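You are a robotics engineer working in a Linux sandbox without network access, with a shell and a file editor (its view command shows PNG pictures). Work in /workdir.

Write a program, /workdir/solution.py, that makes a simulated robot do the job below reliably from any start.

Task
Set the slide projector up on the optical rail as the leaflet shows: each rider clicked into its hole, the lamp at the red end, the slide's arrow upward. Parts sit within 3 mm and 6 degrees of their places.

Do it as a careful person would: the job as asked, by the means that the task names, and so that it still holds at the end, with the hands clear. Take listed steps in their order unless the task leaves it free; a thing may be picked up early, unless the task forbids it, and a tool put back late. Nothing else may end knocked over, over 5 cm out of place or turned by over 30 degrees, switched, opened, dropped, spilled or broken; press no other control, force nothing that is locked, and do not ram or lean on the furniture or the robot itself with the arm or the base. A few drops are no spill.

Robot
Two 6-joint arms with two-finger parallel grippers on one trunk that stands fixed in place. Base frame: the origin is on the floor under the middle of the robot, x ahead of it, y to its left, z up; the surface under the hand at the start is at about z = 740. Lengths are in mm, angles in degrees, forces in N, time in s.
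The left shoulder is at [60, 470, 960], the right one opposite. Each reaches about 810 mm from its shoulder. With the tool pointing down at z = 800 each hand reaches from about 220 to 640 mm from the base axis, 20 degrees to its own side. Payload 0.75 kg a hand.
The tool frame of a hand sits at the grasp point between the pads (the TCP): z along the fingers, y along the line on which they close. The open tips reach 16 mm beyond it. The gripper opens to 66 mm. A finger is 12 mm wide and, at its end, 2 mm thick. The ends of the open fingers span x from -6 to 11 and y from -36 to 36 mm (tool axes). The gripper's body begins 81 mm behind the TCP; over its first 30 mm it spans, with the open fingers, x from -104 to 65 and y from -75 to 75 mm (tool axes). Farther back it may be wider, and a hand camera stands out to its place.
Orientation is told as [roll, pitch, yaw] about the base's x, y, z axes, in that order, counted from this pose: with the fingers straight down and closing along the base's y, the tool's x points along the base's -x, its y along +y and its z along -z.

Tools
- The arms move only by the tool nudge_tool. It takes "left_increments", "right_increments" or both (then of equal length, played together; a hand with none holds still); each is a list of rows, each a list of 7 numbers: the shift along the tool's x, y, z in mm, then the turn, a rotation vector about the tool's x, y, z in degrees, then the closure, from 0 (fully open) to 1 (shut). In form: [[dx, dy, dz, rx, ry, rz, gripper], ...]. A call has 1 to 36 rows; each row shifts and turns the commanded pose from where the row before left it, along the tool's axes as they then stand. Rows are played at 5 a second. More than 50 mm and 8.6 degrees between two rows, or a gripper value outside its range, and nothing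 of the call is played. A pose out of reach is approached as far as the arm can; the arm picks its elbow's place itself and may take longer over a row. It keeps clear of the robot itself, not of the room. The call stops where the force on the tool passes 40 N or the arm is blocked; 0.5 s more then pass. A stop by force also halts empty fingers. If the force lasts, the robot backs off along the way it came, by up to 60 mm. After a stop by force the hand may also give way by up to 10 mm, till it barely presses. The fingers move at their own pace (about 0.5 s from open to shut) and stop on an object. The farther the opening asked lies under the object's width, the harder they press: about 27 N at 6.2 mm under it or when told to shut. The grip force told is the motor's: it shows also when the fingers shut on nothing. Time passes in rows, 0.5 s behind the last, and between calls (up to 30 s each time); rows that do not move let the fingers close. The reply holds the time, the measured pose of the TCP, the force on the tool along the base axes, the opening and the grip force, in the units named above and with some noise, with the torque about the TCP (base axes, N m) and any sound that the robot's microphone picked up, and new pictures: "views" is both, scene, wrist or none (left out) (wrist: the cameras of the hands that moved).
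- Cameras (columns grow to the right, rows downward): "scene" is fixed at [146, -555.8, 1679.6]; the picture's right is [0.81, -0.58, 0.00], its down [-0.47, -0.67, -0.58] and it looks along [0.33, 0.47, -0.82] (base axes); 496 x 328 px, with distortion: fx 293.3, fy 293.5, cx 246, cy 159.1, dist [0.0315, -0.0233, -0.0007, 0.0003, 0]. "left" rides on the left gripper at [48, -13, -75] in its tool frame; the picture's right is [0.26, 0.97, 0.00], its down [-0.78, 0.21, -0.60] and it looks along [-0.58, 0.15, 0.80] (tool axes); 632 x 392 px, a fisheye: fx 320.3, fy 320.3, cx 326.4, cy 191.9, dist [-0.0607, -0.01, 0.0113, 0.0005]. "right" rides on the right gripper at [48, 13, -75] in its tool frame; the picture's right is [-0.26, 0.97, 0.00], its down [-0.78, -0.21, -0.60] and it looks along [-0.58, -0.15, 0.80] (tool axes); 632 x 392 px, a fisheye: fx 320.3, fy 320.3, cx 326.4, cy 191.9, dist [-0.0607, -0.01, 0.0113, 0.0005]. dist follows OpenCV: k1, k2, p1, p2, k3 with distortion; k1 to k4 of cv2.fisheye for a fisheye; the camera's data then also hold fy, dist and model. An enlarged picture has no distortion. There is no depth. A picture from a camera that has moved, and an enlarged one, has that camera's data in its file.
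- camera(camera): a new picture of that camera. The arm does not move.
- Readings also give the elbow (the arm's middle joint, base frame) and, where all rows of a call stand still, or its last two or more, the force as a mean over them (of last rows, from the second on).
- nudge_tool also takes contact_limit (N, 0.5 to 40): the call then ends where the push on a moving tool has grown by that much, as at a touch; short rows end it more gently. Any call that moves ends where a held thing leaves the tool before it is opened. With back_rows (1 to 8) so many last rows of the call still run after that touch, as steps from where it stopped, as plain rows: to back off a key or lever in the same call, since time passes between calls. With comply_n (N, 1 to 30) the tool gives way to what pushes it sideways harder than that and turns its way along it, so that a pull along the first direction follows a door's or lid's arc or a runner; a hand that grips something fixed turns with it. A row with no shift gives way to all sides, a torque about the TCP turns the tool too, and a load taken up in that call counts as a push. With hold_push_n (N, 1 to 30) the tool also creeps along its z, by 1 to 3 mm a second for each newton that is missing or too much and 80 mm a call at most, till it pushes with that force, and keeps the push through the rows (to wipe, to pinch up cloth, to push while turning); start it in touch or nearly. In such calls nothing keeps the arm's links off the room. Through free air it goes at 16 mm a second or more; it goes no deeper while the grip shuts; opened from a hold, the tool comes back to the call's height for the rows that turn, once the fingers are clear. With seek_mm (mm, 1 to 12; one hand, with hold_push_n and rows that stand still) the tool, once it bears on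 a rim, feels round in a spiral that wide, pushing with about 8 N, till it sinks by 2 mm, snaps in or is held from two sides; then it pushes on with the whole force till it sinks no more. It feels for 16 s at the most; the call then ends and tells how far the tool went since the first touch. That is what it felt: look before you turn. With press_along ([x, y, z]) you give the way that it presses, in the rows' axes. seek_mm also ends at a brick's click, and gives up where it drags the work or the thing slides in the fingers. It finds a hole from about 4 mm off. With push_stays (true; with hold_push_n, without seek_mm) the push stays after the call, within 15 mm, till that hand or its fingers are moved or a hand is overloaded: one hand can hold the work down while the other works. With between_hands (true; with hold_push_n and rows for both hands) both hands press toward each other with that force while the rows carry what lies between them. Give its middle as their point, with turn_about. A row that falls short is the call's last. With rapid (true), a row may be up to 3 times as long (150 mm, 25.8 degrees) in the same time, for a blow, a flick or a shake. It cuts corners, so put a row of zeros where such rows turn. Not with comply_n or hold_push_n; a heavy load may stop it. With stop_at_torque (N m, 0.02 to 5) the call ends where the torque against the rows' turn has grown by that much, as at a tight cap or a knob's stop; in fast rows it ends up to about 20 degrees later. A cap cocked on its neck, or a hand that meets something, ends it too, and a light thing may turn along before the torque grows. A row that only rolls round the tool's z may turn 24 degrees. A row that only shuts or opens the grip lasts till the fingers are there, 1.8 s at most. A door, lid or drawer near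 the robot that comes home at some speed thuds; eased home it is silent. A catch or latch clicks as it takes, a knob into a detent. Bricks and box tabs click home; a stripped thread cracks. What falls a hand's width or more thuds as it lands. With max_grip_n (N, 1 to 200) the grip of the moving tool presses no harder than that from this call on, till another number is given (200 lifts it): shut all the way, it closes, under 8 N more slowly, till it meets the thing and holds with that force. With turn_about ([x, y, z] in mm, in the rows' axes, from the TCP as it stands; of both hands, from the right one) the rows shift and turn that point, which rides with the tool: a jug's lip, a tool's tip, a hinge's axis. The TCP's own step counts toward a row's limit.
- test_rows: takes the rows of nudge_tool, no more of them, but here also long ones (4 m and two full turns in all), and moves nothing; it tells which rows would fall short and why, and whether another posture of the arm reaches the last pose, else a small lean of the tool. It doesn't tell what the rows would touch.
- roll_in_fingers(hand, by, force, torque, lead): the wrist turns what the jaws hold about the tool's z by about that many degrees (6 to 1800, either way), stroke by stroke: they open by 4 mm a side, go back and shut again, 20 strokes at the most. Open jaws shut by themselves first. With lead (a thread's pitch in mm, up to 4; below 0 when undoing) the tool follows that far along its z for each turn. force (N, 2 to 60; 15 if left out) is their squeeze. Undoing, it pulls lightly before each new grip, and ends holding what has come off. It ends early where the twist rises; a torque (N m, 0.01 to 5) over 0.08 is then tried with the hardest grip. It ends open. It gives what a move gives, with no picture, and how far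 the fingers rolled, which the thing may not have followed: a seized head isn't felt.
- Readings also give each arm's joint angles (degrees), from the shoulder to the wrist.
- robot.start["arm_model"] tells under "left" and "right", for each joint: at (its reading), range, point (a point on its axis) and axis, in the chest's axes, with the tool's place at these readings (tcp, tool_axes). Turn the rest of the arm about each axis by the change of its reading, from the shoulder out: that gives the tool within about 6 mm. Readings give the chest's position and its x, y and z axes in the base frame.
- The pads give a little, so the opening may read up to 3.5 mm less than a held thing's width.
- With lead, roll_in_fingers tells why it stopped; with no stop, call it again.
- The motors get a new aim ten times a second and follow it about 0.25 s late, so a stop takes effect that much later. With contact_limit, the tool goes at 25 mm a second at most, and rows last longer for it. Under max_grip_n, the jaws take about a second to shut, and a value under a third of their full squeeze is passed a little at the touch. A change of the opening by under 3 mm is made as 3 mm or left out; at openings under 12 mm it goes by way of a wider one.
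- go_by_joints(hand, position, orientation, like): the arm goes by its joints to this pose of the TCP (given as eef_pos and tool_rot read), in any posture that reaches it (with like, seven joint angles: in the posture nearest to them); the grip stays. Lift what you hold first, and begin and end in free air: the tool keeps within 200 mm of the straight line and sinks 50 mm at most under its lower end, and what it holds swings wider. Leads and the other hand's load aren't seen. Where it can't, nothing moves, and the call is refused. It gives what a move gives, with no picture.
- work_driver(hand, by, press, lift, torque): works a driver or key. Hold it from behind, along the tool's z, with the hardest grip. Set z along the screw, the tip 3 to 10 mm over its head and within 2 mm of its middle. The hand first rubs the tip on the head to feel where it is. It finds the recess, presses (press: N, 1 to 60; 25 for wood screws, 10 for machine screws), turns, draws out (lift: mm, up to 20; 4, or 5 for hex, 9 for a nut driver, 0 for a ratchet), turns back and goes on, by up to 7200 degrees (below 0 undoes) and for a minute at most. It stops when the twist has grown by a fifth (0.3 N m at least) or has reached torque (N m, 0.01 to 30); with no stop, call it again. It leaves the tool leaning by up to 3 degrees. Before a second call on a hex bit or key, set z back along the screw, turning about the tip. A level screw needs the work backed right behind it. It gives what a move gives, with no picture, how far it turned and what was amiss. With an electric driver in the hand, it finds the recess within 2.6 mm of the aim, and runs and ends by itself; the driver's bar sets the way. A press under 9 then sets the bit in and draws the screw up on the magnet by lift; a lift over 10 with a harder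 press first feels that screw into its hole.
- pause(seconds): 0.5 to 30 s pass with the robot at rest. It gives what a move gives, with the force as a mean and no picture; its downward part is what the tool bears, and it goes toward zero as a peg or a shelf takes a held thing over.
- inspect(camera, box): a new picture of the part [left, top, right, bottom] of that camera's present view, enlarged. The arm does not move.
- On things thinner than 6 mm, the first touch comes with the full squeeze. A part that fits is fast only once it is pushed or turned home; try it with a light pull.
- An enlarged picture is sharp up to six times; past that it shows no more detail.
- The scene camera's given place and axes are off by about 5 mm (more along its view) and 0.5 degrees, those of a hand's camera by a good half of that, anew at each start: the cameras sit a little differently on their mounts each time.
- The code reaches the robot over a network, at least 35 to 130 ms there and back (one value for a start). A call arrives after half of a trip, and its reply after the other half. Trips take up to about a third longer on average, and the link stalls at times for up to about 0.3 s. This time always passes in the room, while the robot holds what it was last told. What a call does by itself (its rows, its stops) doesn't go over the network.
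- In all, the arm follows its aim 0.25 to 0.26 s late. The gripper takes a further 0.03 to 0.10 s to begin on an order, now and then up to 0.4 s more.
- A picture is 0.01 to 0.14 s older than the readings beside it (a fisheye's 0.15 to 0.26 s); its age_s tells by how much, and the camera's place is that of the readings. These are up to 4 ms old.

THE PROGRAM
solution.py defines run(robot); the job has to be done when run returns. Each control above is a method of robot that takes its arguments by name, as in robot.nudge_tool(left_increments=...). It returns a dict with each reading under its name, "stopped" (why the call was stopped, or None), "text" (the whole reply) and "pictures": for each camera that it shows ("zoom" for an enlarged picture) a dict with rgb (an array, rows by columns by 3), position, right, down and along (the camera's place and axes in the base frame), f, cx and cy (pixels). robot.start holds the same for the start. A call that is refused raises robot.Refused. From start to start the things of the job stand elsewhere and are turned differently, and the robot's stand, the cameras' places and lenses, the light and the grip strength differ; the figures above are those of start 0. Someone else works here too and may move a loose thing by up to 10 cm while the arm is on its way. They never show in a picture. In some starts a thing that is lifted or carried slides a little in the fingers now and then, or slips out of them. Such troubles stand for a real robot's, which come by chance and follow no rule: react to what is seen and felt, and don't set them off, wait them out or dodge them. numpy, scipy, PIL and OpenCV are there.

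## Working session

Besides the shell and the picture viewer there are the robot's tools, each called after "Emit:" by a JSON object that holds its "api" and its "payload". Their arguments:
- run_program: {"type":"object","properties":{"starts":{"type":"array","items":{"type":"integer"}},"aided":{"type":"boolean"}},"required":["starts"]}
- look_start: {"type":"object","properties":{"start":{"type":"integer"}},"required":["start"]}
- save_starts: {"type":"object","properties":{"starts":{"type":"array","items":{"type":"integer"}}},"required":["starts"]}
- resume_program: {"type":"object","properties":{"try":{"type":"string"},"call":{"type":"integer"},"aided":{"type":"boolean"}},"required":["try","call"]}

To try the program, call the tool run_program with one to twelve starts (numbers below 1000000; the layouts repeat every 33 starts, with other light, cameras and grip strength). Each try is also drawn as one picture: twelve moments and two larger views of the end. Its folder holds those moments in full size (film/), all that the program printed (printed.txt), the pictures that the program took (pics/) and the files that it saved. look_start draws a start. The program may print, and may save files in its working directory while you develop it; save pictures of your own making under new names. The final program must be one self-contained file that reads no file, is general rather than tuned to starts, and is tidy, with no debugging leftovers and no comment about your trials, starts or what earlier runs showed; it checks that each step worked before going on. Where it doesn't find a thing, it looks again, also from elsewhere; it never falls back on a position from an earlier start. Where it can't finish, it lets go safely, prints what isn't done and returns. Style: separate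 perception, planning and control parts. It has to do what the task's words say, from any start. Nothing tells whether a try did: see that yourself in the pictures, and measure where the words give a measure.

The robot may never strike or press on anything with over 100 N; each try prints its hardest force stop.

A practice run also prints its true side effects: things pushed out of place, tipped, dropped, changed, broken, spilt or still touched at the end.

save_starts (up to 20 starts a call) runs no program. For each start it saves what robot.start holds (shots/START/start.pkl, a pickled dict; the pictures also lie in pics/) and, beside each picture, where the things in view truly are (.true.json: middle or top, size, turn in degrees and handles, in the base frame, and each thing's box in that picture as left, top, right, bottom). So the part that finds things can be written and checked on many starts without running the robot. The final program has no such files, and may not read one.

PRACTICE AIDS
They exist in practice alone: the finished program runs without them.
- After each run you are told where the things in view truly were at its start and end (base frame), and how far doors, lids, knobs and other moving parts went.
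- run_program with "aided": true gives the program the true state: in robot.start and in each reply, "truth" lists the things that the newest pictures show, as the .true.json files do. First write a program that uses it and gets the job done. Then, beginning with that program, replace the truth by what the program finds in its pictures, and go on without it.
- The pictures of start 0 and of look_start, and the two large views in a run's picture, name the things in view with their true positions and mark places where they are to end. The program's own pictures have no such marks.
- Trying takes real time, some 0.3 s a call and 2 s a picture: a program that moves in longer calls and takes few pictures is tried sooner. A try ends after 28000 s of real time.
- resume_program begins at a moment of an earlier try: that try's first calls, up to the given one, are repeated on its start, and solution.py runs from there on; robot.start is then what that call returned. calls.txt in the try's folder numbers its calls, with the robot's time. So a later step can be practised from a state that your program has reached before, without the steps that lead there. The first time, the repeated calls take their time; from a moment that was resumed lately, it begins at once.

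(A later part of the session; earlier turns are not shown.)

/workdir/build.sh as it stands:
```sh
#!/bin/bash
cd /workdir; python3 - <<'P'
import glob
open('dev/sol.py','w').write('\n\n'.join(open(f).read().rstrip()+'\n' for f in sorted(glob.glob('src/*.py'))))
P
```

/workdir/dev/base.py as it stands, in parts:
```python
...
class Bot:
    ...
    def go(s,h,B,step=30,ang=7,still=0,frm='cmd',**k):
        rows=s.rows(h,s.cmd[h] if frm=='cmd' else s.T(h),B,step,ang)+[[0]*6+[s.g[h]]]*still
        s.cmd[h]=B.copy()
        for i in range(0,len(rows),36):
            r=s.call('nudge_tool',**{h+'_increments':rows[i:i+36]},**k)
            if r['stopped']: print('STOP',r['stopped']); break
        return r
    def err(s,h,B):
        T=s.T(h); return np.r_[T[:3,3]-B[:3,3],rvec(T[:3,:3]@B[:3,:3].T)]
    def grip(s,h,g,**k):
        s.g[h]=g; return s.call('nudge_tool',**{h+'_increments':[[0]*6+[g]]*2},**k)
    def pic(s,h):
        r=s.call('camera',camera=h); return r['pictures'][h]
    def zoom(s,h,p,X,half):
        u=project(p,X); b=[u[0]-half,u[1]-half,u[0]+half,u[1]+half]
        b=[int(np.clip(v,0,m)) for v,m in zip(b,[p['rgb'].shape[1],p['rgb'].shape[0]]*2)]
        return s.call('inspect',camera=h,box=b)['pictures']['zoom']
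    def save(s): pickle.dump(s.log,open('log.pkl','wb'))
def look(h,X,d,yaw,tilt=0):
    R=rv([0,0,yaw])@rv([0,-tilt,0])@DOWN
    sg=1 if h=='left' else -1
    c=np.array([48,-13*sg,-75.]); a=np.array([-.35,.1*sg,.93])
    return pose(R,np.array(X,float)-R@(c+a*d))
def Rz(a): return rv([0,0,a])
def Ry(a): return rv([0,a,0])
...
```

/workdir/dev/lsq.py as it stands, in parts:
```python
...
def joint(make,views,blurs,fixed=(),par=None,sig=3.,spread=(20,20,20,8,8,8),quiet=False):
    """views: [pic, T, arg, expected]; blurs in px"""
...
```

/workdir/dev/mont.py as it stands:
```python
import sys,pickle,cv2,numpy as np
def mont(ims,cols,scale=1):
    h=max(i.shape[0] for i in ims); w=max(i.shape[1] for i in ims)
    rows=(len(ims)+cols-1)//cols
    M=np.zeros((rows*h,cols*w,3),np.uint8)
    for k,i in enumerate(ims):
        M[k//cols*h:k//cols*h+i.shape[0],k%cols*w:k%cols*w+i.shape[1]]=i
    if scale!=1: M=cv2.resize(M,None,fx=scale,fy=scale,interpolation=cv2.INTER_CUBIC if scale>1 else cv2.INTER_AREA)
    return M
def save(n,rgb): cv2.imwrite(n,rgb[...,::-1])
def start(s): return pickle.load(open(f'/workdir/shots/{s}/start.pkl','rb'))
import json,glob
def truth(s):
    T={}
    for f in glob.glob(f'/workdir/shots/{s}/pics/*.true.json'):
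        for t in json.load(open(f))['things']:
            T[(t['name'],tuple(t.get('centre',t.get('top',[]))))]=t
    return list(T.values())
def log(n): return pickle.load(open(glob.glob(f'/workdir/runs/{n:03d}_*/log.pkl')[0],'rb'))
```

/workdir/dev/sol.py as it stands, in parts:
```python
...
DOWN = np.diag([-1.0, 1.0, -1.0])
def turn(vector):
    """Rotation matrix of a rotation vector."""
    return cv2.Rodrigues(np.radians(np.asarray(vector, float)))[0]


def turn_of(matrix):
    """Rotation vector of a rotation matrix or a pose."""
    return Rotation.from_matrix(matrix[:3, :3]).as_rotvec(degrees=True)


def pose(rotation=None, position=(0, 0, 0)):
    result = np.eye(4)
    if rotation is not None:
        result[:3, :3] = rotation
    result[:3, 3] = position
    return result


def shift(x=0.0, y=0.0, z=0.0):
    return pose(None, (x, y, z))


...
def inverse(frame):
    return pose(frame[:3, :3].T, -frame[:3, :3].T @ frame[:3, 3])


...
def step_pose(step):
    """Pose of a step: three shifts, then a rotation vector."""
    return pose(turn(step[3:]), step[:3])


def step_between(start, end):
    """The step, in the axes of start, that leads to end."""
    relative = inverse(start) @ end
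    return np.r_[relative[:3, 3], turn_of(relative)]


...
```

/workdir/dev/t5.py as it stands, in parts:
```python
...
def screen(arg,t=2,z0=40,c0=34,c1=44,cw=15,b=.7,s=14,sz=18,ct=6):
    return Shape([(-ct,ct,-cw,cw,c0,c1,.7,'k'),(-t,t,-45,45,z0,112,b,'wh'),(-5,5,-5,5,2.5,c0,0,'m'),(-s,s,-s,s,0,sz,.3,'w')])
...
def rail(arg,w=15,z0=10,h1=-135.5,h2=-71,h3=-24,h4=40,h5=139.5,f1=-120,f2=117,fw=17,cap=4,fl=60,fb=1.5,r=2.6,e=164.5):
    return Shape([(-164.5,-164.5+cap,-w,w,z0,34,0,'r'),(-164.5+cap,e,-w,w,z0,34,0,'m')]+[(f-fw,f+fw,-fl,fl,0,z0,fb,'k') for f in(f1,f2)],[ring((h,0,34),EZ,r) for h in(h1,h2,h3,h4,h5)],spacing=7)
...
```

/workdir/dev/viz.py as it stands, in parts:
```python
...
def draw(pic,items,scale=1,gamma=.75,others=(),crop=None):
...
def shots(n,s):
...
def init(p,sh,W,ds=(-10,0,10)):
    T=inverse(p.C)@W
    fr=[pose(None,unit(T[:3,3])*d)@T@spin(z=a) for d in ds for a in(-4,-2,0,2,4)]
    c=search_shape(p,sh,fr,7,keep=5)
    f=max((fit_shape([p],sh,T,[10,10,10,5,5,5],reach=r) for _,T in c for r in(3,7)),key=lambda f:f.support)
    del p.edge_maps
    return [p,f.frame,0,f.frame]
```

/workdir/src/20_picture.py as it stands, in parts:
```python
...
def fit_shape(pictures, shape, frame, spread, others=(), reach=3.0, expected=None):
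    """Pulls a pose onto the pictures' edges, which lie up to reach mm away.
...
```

View /workdir/tmp/a.png

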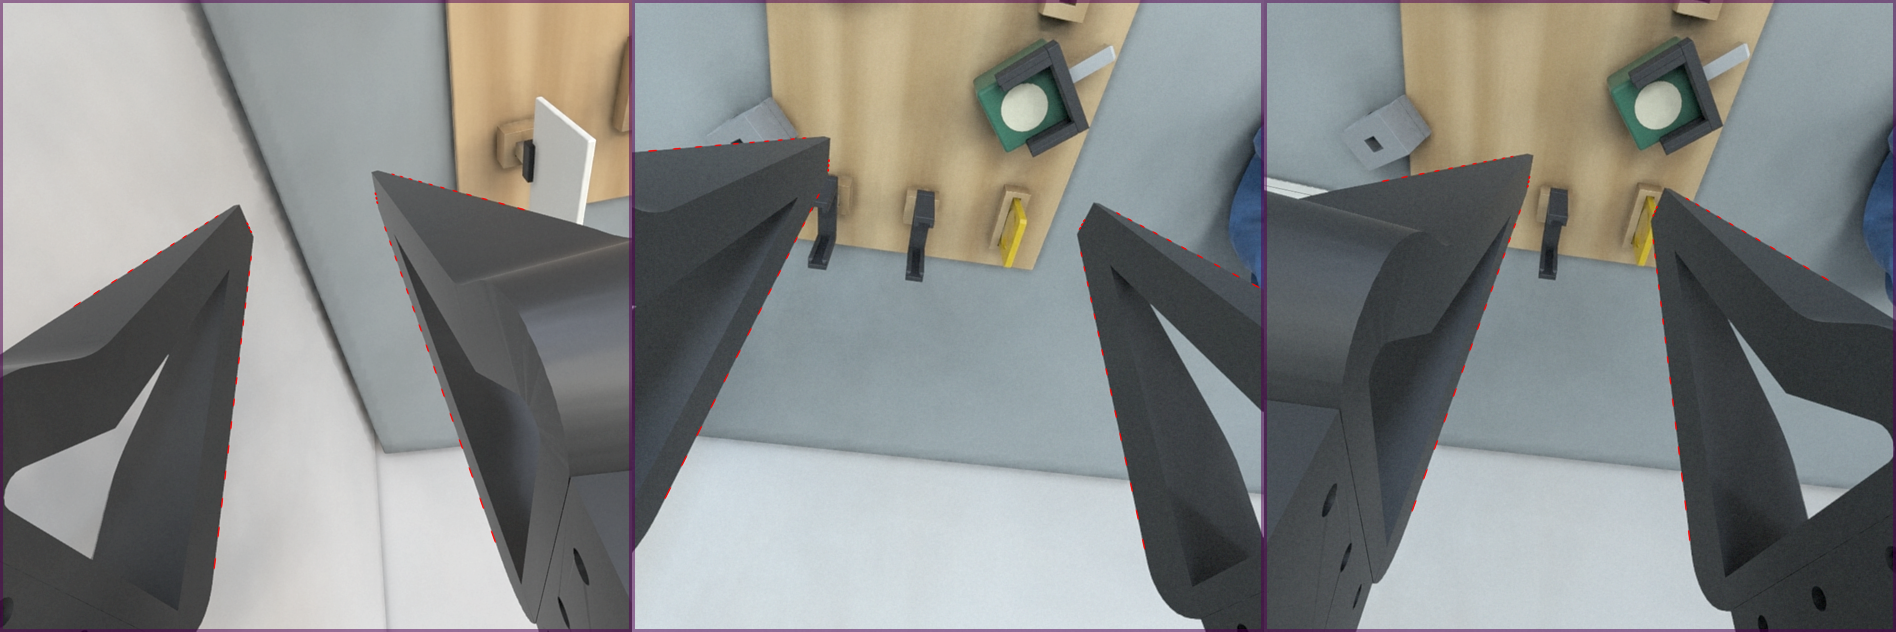

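```bash
cd /workdir/dev; cat ../runs/007*/printed.txt | cut -c1-300| head; python3 -c "
from viz import *
B=[p for p in shots(7,3) if p.zoom]
for l in log(7):
  if l[0]=='nudge_tool':
    h='left' if 'left_increments' in l[1] else 'right'; t=l[2]['text'].split('\n'); ex=[x for x in t if not x.startswith(('left_','right_','chest','time','pictures')) and 'allow a turn' not in x]
    if ex: print(h,l[2][h+'_eef_pos'],l[2][h+'_joint angles'],ex)
save('../tmp/a.png',mont([draw(p,[]) for p in B],8,.33))
"
```

```text
(no output)
```

View /workdir/tmp/a.png

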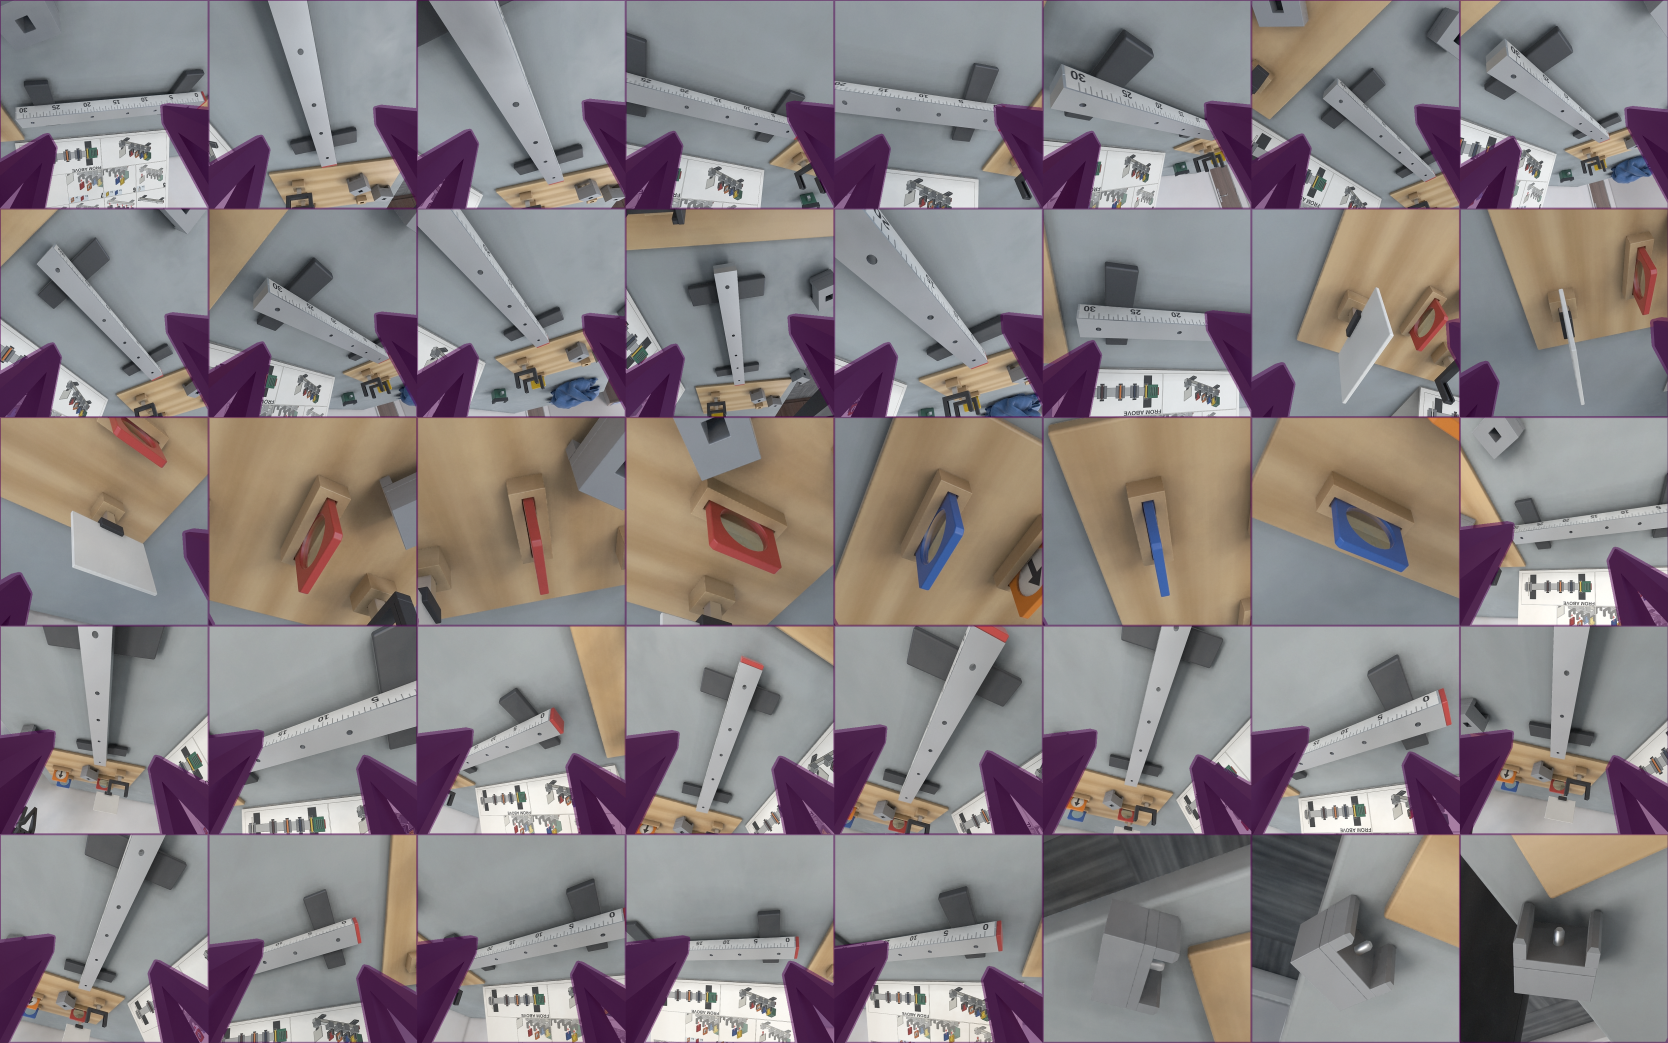

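```bash
cd /workdir/dev; sed -i 's/B=\[p for p in shots(7,3) if p.zoom\]/B=[p for p in shots(7,3) if p.zoom]; B=B[:14]+B[23:37]+B[14:23]+B[37:]/' t5.py; time python3 t5.py
```

```text
rail
[0.88 0.87 0.87 0.88 0.9  0.87 0.92 0.91 0.92 0.92 0.93 0.89 0.92 0.92 0.93 0.91 0.93 0.87 0.88 0.87 0.88 0.9  0.94 0.89 0.96 0.93 0.93 0.85]
w=15.46~0.02, z0=12.26~0.04, h1=-136.01~0.08, h2=-75.76~0.08, h3=-22.94~0.09, h4=41.04~0.09, h5=140.22~0.08, f1=-123.64~0.06, f2=119.70~0.06, fw=16.46~0.04, cap=-0.02~0.07, fl=60.72~0.05, fb=3.31~0.13, r=0.01~0.02
lamp
[0.83 0.9  0.91]
z0=34.16~0.14, z1=42.25~0.16, post=23.58~0.51, lip=20.94~0.05, top=75.71~0.14, g=3.35~0.08, b=0.49~0.18, w=24.90~0.09, px=5.90~0.13, bb=3.40~0.30, r=16.11~0.04, wz=67.26~0.12, zb=34.15~0.17, t=6.81~0.06, ztop=76.11~0.13, pg=5.06~0.03, ch=2.13~0.20, back=-20.31~0.25
screen
[0.87 0.94 0.91 0.95]
t=2.07~0.04, z0=34.86~0.21, c0=33.31~0.23, c1=44.17~0.24, cw=13.03~0.12, b=7.20~0.17, s=13.12~0.06, sz=17.52~0.19, ct=5.46~0.07
mount
[0.81 0.9  0.9  0.88 0.93 0.94 0.89]
sx=11.09~0.03, sy=31.37~0.06, sz=14.02~0.05, b=0.03~0.11, r=18.73~0.04, t=2.94~0.02
holder
[0.86 0.89 0.9 ]
z0=34.57~0.14, z1=41.86~0.11, post=25.31~0.08, lip=21.03~0.04, top=74.76~0.10, g=3.36~0.03, b=0.45~0.14, s=14.01~0.05, sz=17.95~0.15, t=6.98~0.02, pg=5.04~0.06
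rider
[0.94 0.91 0.9 ]
leg=11.84~0.12, gap=15.28~0.07, hole=5.08~0.06, b=0.63~0.15, ch=2.09~0.12, x=16.01~0.04
real	0m53.360s
user	0m52.425s
sys	0m1.396s
```

View /workdir/tmp/a.png

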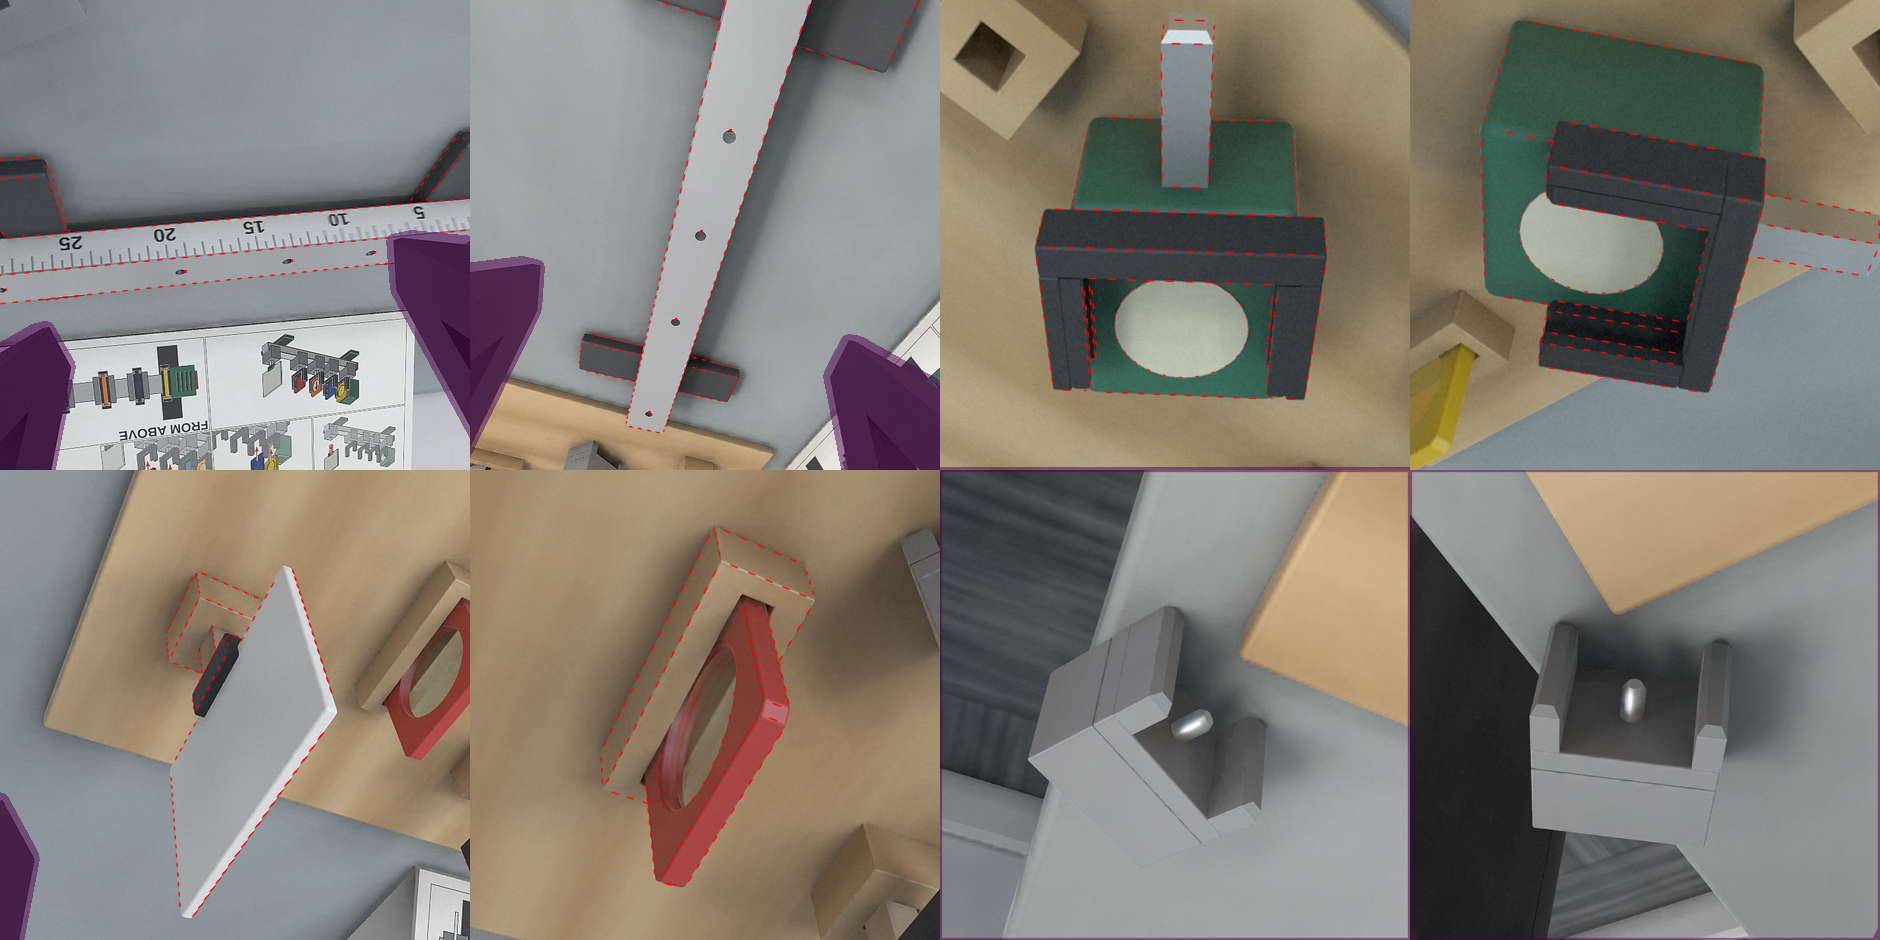

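```bash
cd /workdir/dev; cat > t6.py <<'E'
from t5 import *
A=[p for p in shots(5,0) if p.zoom]; B=[p for p in shots(7,3) if p.zoom]; B=B[:14]+B[23:37]+B[14:23]+B[37:]
W=lambda x,y,z,a:pose(turn([0,0,a]),[x,y,z])
par=dict(w=15,z0=12,h1=-134,h2=-71,h3=-22,h4=41,h5=140,f1=-119,f2=119,fw=16,cap=4,fl=60,fb=2,r=2.6,e=164.5)
V=[init(p,rail(0,**par),W(476,-41,740,-86)) for p in B[:28]]
par=joint(rail,V,[5,5,4,4,3,3,3,2,2],par=par,fixed=['e','r','cap','fb','w','fl'])
par=joint(rail,V,[1.5,1.5,1,1,1,.8,.8],par=par,fixed=['e'])
D=[]
for p,T,_,_ in V:
    true=W(476,-41,740,-86)@inverse(T)@inverse(p.M); q=base.ik(p.h,p.tool); D.append((p.h,p.tool,true))
    print(p.h[0],q.round(0),(true-p.tool)[:3,3].round(1),turn_of(true@inverse(p.tool)).round(1),base.ik(p.h,true)-q)
pickle.dump(D,open('../tmp/D.pkl','wb'))
V2=[init(p,screen(0),w) for p,w in [(A[7],W(552,-484,749,-92))]+[(p,W(538,-432,749,-90)) for p in B[28:31]]]
p2=joint(screen,V2,[6,6,4,4,3,3,2,2,1,1,1],fixed=['b','s','sz','ct'])
save('../tmp/a.png',mont([draw(V[i][0],[(rail(0,**par),V[i][1])]) for i in(7,21)]+[draw(V2[0][0],[(screen(0,**p2),V2[0][1])])],3))
E
time python3 t6.py
```

```text
[0.99 1.   0.99 0.99 1.   0.96 0.99 0.99 0.99 0.99 1.   0.99 0.92 0.99 0.99 0.99 0.99 0.98 0.99 0.98 0.98 0.99 0.99 0.99 1.   0.99 1.   0.98]
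z0=11.92~0.06, h1=-134.99~0.13, h2=-69.70~0.14, h3=-17.64~0.16, h4=45.17~0.17, h5=143.46~0.16, f1=-119.93~0.09, f2=120.46~0.11, fw=16.02~0.04
[0.81 0.94 0.93 0.87 0.89 0.84 0.91 0.89 0.92 0.89 0.94 0.91 0.91 0.95 0.88 0.93 0.93 0.87 0.93 0.9  0.9  0.92 0.94 0.91 0.96 0.93 0.88 0.89]
w=15.14~0.01, z0=12.28~0.03, h1=-134.52~0.06, h2=-69.43~0.07, h3=-17.33~0.07, h4=45.63~0.07, h5=143.58~0.06, f1=-119.42~0.05, f2=120.62~0.05, fw=16.02~0.03, cap=4.78~0.05, fl=59.60~0.04, fb=2.13~0.11, r=2.84~0.01
r [ 68.  10. 121. -54.  31.  85.] [ 7.9 -6.9  0.7] [ 0.5  1.2 -3.4] [-1.42 -0.09 -0.52  2.44  0.87 -0.22]
r [ 38.  42.  59.  16.  73. -67.] [ 0.5 -4.1 -0.5] [-0.6  1.8 -2.9] [-0.47  0.28 -0.46  0.24  1.23  2.81]
r [ 35.  40.  76.  22.  57. -69.] [ 0.6 -3.3 -1. ] [-0.3  2.2 -2.8] [-0.54  0.46 -0.66  0.38  1.4   2.81]
r [53. 22. 88. -4. 53. 11.] [ 1.2 -4.4 -1.7] [-0.4  1.4 -3.3] [-0.41  0.35 -0.48  0.06  1.47  2.92]
r [55. 48. 45. -4. 77. 24.] [ 2.6 -5.1 -1. ] [-0.5  1.4 -3.2] [-0.63  0.8  -1.49  0.45  2.1   2.46]
r [  29.   19.  121.   74.   22. -100.] [-0.5  0.6  1.1] [ 1.3  2.4 -2.5] [-0.17 -0.04 -0.19 -0.63  0.75  4.16]
r [ 30.  15.  94.   8.  62. -43.] [ 1.5 -3.1 -1.1] [ 0.1  2.4 -3. ] [-0.85  0.99 -1.33  0.88  2.11  2.25]
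r [ 21.  13. 116.  51.  41. -94.] [0.6 0.1 0.8] [ 1.   3.2 -2.2] [-0.51  0.58 -0.93 -0.03  1.82  3.55]
r [ 37.  21.  82.   8.  69. -41.] [ 1.9 -3.7 -0.2] [-0.4  2.1 -3.1] [-0.76  0.9  -1.46  0.57  2.21  2.54]
r [ 26.  13. 116.  37.  33. -69.] [-0.7 -0.9  0.5] [ 0.6  2.7 -2.8] [-0.35  0.2  -0.6  -0.38  1.56  3.91]
r [ 34.  24.  93.  34.  48. -71.] [ 2.2 -1.9 -2. ] [ 0.3  3.2 -2.3] [-0.8   1.01 -1.2   0.81  1.97  2.48]
r [ 19.  28.  75.  20.  77. -91.] [-1.8 -2.4 -0.6] [ 0.   1.9 -2.7] [-0.44  0.11  0.07  0.58  0.81  2.56]
r [ 40.  39.  80.  28.  43. -59.] [ 1.7 -3.2 -1.5] [ 0.   2.9 -2.5] [-0.72  0.67 -1.02  0.62  1.91  2.62]
r [ 44.  17. 111.  -9.  27.  18.] [ 0.2 -4.7 -2. ] [ 0.   1.4 -3.4] [-0.28  0.16 -0.18 -0.35  1.28  3.45]
l [ 65.  46.  42. -12.  77.  40.] [ 0.4  1.1 -2.9] [-0.6  1.1  2.9] [-0.25  0.38 -0.31  0.57  0.46  2.76]
l [ 29.  39.  69.  37.  65. -85.] [2.8 1.9 1.2] [-0.8  2.1  3. ] [-0.66  0.05  0.15  1.38 -0.04  2.32]
l [52. 44. 64. -5. 56. 16.] [ 1.3  3.5 -1.6] [-1.1  1.1  3.2] [-0.54 -0.31  0.87  0.84 -0.6   2.56]
l [ 45.  12. 114.   8.  27. -13.] [1.4 4.  0. ] [-1.2  1.6  3.5] [-0.67 -0.25  0.36  0.99  0.05  2.57]
l [ 43.  39.  51.   4.  86. -43.] [-0.2  1.2 -0.2] [-0.6  0.4  3. ] [-0.26 -0.57  1.09  0.53 -0.79  2.67]
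l [ 41.  37.  70.  13.  61. -47.] [ 2.   2.6 -0.5] [-0.9  1.5  3.3] [-0.72 -0.08  0.42  1.31 -0.28  2.2 ]
l [ 42.  42.  50.  11.  79. -48.] [ 1.7  1.7 -0.2] [-0.8  1.5  3. ] [-0.64  0.01  0.16  1.21 -0.06  2.41]
l [51. 29. 90. -4. 40.  9.] [ 1.2  3.8 -1. ] [-1.   1.2  3.5] [-0.51 -0.21  0.54  0.6  -0.2   2.9 ]
l [ 40.  50.  45.  27.  69. -64.] [2.  1.8 0.4] [-0.8  2.1  2.9] [-0.57 -0.13  0.52  1.29 -0.32  2.32]
l [ 41.  33.  68.  15.  66. -50.] [ 1.8  2.  -0.7] [-0.9  1.6  3.1] [-0.67 -0.06  0.43  1.27 -0.31  2.19]
l [49. 34. 66. -2. 74. 16.] [ 2.7  2.6 -0.3] [-0.8  1.5  3.1] [-0.97  0.33 -0.56  1.56  0.67  1.86]
l [ 58.  20. 101. -16.  31.  28.] [ 0.4  4.3 -1.8] [-1.1  1.5  3.3] [-0.39 -0.26  0.69  0.36 -0.17  3.19]
l [ 65.  19. 100. -29.  43.  60.] [-0.1  5.  -2.6] [-1.2  1.   3.2] [-0.36 -0.32  0.88  0.38 -0.22  3.15]
l [ 55.  19. 110. -32.  21.  47.] [ 1.1  5.3 -1.6] [-1.4  1.4  3.4] [-0.49 -0.24  0.63  0.1  -0.08  3.44]
[0.81 0.95 0.88 0.89]
t=1.99~0.02, z0=40.43~0.15, c0=34.56~0.19, c1=45.76~0.17, cw=13.97~0.10
real	0m33.283s
user	0m32.700s
sys	0m0.940s
```

View /workdir/tmp/a.png

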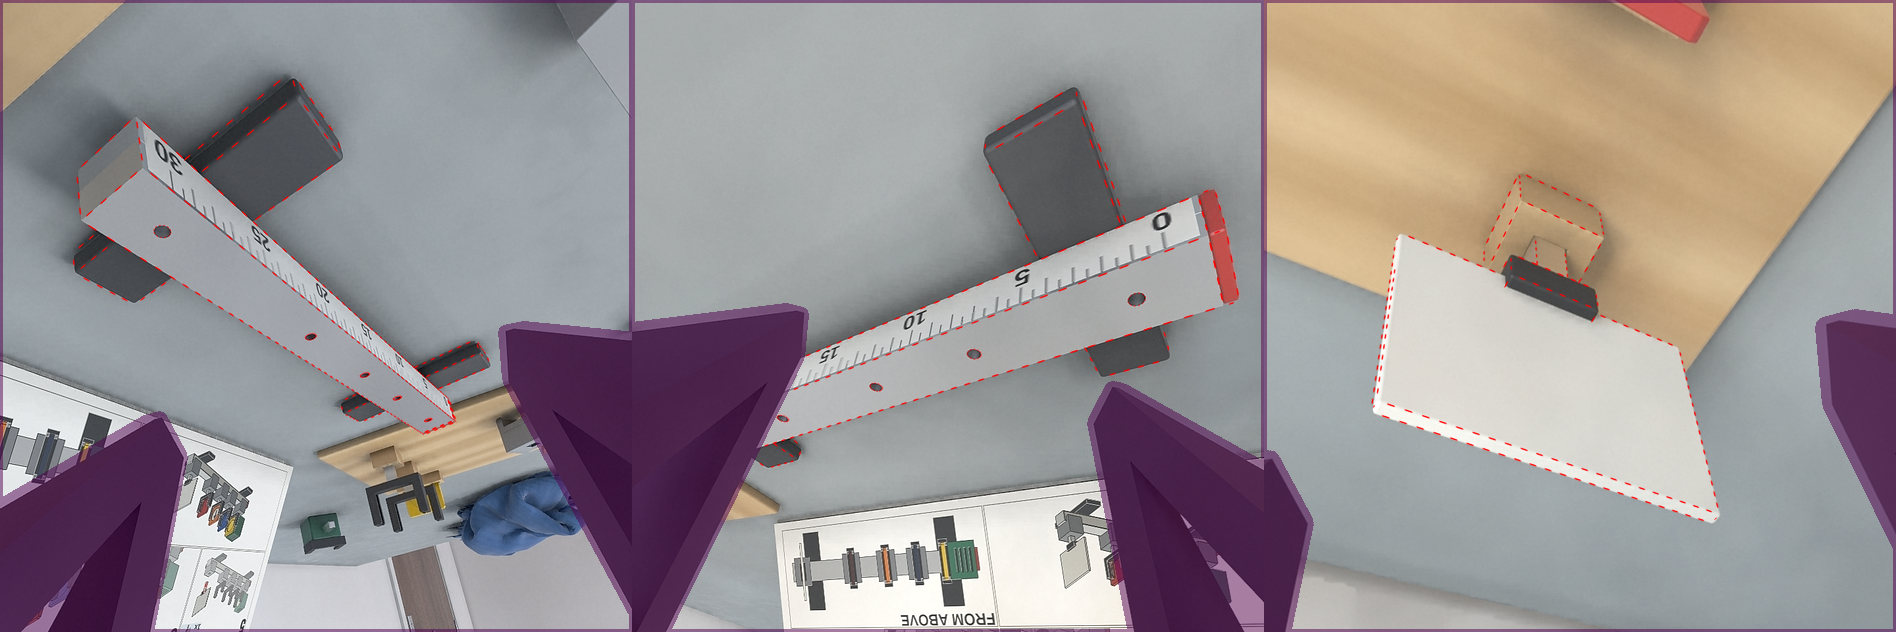

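```bash
cd /workdir/dev; cat > t7.py <<'E'
from t5 import *
from scipy.optimize import least_squares
D=pickle.load(open('../tmp/D.pkl','rb'))[1:]
for mode in('joint','tool','both'):
  def res(x):
    G=shift(476,-41)@pose(turn([0,0,x[0]]),[x[1],x[2],0])@shift(-476,41); r=[]
    for h,rd,tr in D:
        a=x[3:15] if h=='left' else x[15:27]
        T=base.fk(h,base.ik(h,rd)+a[:6]*(mode!='tool'))@step_pose(a[6:]*(mode!='joint'))
        r.append(step_between(T,G@tr)*[1,1,1,4,4,4])
    return np.concatenate(r+[x[:3]*3,x[3:]*.3])
  s=least_squares(res,np.zeros(27)); print(mode,s.x,(s.fun[:len(D)*6].reshape(-1,6)/[1,1,1,4,4,4]).std(0))
R=rail(0,w=15.1,z0=12,h1=-134.5,h2=-69.5,h3=-17.5,h4=45.5,h5=143.5,f1=-119.5,f2=120.5,fw=16,cap=4.5,fl=60,fb=2.3,r=2.8)
P=shots(6,0)[-96:]; W=pose(turn([0,0,-151]),[425,-17,740])
T=init(P[0],R,W)[1]; E=inverse(P[0].C)@W@inverse(T); out=[]
for p in P:
    f=fit_shape([p],R,inverse(p.C@E)@W,[10,10,10,5,5,5]); true=W@inverse(f.frame)@inverse(p.M)
    out.append(np.r_[step_between(p.tool,true),base.ik('right',true)-base.ik('right',p.tool),f.support])
out=np.array(out); print(out.mean(0),out.std(0))
for j in range(6): print(j,(out-out.mean(0))[j*16:j*16+16,6+j],out[j*16:j*16+16,:3].std(0))
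E
time python3 t7.py
```

```text
joint [-0.05 -0.26 -0.26 -0.57 -0.14  0.45  1.1  -0.18  2.37  0.    0.    0.    0.   -0.   -0.   -0.55  0.34 -0.42  0.44  1.37  2.77  0.    0.    0.    0.    0.    0.  ] [0.75 0.93 0.62 0.29 0.18 0.11]
tool [ 0.17  0.14  0.22 -0.   -0.    0.    0.    0.    0.    1.89  2.55  0.04  0.2  -0.14 -3.67 -0.   -0.    0.    0.   -0.    0.    1.83 -2.01  0.1  -0.84  0.45  3.31] [1.23 1.73 0.99 0.61 0.63 0.24]
both [ 0.23 -0.07 -0.12 -0.51  0.12  0.32  1.18 -0.13  1.31 -0.36  0.38 -1.83 -0.32 -0.22 -1.31 -0.47  0.56 -0.43  0.42  1.3   1.28 -0.82 -1.37 -1.94 -0.04 -0.05  1.28] [0.5  0.87 0.55 0.27 0.15 0.1 ]
[-5.55 10.53 -1.35  2.85 -1.91 -0.45  2.51 -0.72  1.08 -4.48 -2.67  5.06  0.82] [0.3  0.59 2.42 0.2  0.53 0.2  0.16 0.12 0.46 0.37 1.05 0.28 0.03]
0 [ 0.04  0.08 -0.25 -0.34 -0.42 -0.35 -0.33 -0.28 -0.21 -0.22  0.03 -0.1  -0.18 -0.24 -0.04  0.1 ] [0.32 0.52 2.84]
1 [-0.13 -0.13 -0.1  -0.18  0.01  0.09  0.03  0.05  0.03  0.03  0.08 -0.05 -0.08 -0.02  0.   -0.03] [0.38 0.52 2.29]
2 [-0.28 -0.49 -0.48  0.49  0.5   0.5   0.58  0.53  0.47  0.49  0.36 -0.52 -0.04 -0.26 -0.11 -0.08] [0.32 0.62 2.11]
3 [ 0.38 -0.27  0.16 -0.33  0.31  0.76  0.2   0.02 -0.18 -0.61 -0.34 -0.11 -0.36 -0.41  0.34 -0.42] [0.23 0.6  2.74]
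4 [ 1.05  0.92  1.08  1.26 -0.59 -0.63 -0.7   1.51 -0.59  1.21  1.2   1.07  0.64  0.43  0.51  0.51] [0.26 0.36 1.75]
5 [-0.03 -0.16 -0.26  0.35  0.45  0.36  0.36  0.26  0.16  0.15 -0.34 -0.08  0.19  0.35  0.31  0.22] [0.21 0.28 1.34]
real	0m6.717s
user	0m6.332s
sys	0m0.581s
```

```bash
cd /workdir
cat > solution.py <<'E'
import sys; sys.path.insert(0,'/workdir/dev')
from base import *
def run(robot):
    b=Bot(robot); h='right'
    def at(x,y,z,yaw=97):
        R=Rz(yaw)@Ry(-22)@DOWN; return pose(R,np.array([x,y,z])-R@[3.3,0,12])
    def show(n,B): print(n,b.err(h,B),b.r[h+'_ft_force'],b.r[h+'_grip_width'],b.r[h+'_grasp_force'],[(t['centre'],t['yaw'],t['tilt']) for t in b.r.get('truth',[]) if 'rail' in t['name']],[x for x in b.r['text'].split('\n') if not x.startswith(('left','right','chest','time','pic'))])
    try:
        b.go('left',look('left',[450,-41,790],300,-30,50))
        b.go(h,at(476,-38,860)); B=at(476,-38,763); b.go(h,B,step=10,still=1,views='both'); show('down',B)
        b.grip(h,1.,views='scene'); show('grip',B)
        p=b.pic('left'); b.zoom('left',p,[476,-41,790],80)
        B=at(476,-38,830); b.go(h,B,step=10,still=3,views='both'); show('up',B)
        b.zoom('left',p,[476,-41,840],80)
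        B=at(400,-10,830,140); b.go(h,B,still=3,views='both'); show('moved',B)
        B=at(400,-10,762,140); b.go(h,B,step=8,still=1,views='both'); show('put',B)
        b.grip(h,0.); b.go(h,at(400,-10,880,140),views='both'); show('end',B)
    finally:
        b.save()
E
```

```text
(no output)
```

Emit:
{"api": "run_program", "payload": {"starts": [3], "aided": true}}

```text
start 3: the program ran to its end; ended at 21 s after 12 calls; force stops 0; side effects: none; picture: runs/008_start3/film.png
truly, at the start (base frame, mm): optical rail middle [476.0, -41.0, 757.0], turned -86.0 degrees; green lamp house middle [742.0, 441.0, 767.0], turned 46.0 degrees; black mount holder middle [542.0, 210.0, 787.0], turned -93.0 degrees; black mount holder middle [546.0, 285.0, 787.0], turned -93.0 degrees; black mount holder middle [553.0, -277.0, 787.0], turned -90.0 degrees; white screen middle [538.0, -432.0, 805.0], turned -90.0 degrees; yellow filter middle [550.0, 365.0, 774.0], turned -93.0 degrees; blue condenser lens middle [363.0, -432.0, 774.0], turned -90.0 degrees; orange arrow slide middle [363.0, -352.0, 774.0], turned -90.0 degrees; red projection lens middle [513.0, -352.0, 774.0], turned -90.0 degrees; grey rider middle [268.0, 149.0, 756.0], turned 51.0 degrees; grey rider middle [397.0, 232.0, 768.0], turned -61.0 degrees; grey rider middle [324.0, 307.0, 768.0], turned -116.0 degrees; grey rider middle [326.0, -154.0, 759.0], turned -156.0 degrees; grey rider middle [461.0, -300.0, 768.0], turned 51.0 degrees; left optics parts board middle [446.0, 291.0, 753.0], turned -93.0 degrees
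truly, at the end (base frame, mm): optical rail middle [404.0, -16.0, 757.0], turned -42.0 degrees; green lamp house middle [742.0, 441.0, 767.0], turned 46.0 degrees; black mount holder middle [542.0, 210.0, 787.0], turned -93.0 degrees; black mount holder middle [546.0, 285.0, 787.0], turned -93.0 degrees; black mount holder middle [553.0, -277.0, 787.0], turned -90.0 degrees; white screen middle [538.0, -432.0, 805.0], turned -90.0 degrees; yellow filter middle [550.0, 365.0, 774.0], turned -93.0 degrees; blue condenser lens middle [363.0, -432.0, 774.0], turned -90.0 degrees; orange arrow slide middle [363.0, -352.0, 774.0], turned -90.0 degrees; red projection lens middle [513.0, -352.0, 774.0], turned -90.0 degrees; grey rider middle [268.0, 149.0, 756.0], turned 51.0 degrees; grey rider middle [397.0, 232.0, 768.0], turned -61.0 degrees; grey rider middle [324.0, 307.0, 768.0], turned -116.0 degrees; grey rider middle [326.0, -154.0, 759.0], turned -156.0 degrees; grey rider middle [461.0, -300.0, 768.0], turned 51.0 degrees; left optics parts board middle [446.0, 291.0, 753.0], turned -93.0 degrees
down [ 0.73  3.42  6.84  0.33 -0.24  0.29] [0.4, 0.8, 2.4] 66.0 0.0 [([476.0, -41.0, 757.0], -86.0, 0)] []
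grip [-0.67  3.02  4.34  0.32 -0.15  0.12] [-3.4, -2.9, 3.1] 30.2 29.4 [([477.0, -41.0, 757.0], -86.0, 0)] []
up [-12.27  -7.68 -55.36  -3.17   3.77   1.15] [14.2, 12.6, -18.1] 30.0 29.1 [([463.0, -52.0, 761.0], -85.0, 4)] []
moved [ -2.4   -3.28 -10.96  -1.46   0.58   0.09] [-6.8, -7.0, -10.5] 29.8 29.0 [([399.0, -19.0, 806.0], -43.0, 5)] []
put [ 0.6   0.22  8.04 -0.12 -0.29  0.56] [-1.9, -4.4, 8.1] 30.0 28.2 [([404.0, -16.0, 757.0], -42.0, 0)] []
end [ -3.3   -2.88 103.74  -1.07   1.17  -0.06] [1.0, 1.7, -3.3] 66.0 0.0 [([404.0, -16.0, 757.0], -42.0, 0)] []
```

```bash
cd /workdir/dev; cat ../runs/008*/printed.txt; python3 -c "
from mont import *
L=log(8)
Z=[l[2]['pictures']['zoom']['rgb'][::-1,::-1] for l in L if l[0]=='inspect']
save('../tmp/a.png',(255*(mont(Z+[L[-4][2]['pictures']['scene']['rgb']],3,.85)/255)**.7).astype(np.uint8))"
```

```text
down [ 0.73  3.42  6.84  0.33 -0.24  0.29] [0.4, 0.8, 2.4] 66.0 0.0 [([476.0, -41.0, 757.0], -86.0, 0)] []
grip [-0.67  3.02  4.34  0.32 -0.15  0.12] [-3.4, -2.9, 3.1] 30.2 29.4 [([477.0, -41.0, 757.0], -86.0, 0)] []
up [-12.27  -7.68 -55.36  -3.17   3.77   1.15] [14.2, 12.6, -18.1] 30.0 29.1 [([463.0, -52.0, 761.0], -85.0, 4)] []
moved [ -2.4   -3.28 -10.96  -1.46   0.58   0.09] [-6.8, -7.0, -10.5] 29.8 29.0 [([399.0, -19.0, 806.0], -43.0, 5)] []
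put [ 0.6   0.22  8.04 -0.12 -0.29  0.56] [-1.9, -4.4, 8.1] 30.0 28.2 [([404.0, -16.0, 757.0], -42.0, 0)] []
end [ -3.3   -2.88 103.74  -1.07   1.17  -0.06] [1.0, 1.7, -3.3] 66.0 0.0 [([404.0, -16.0, 757.0], -42.0, 0)] []
```

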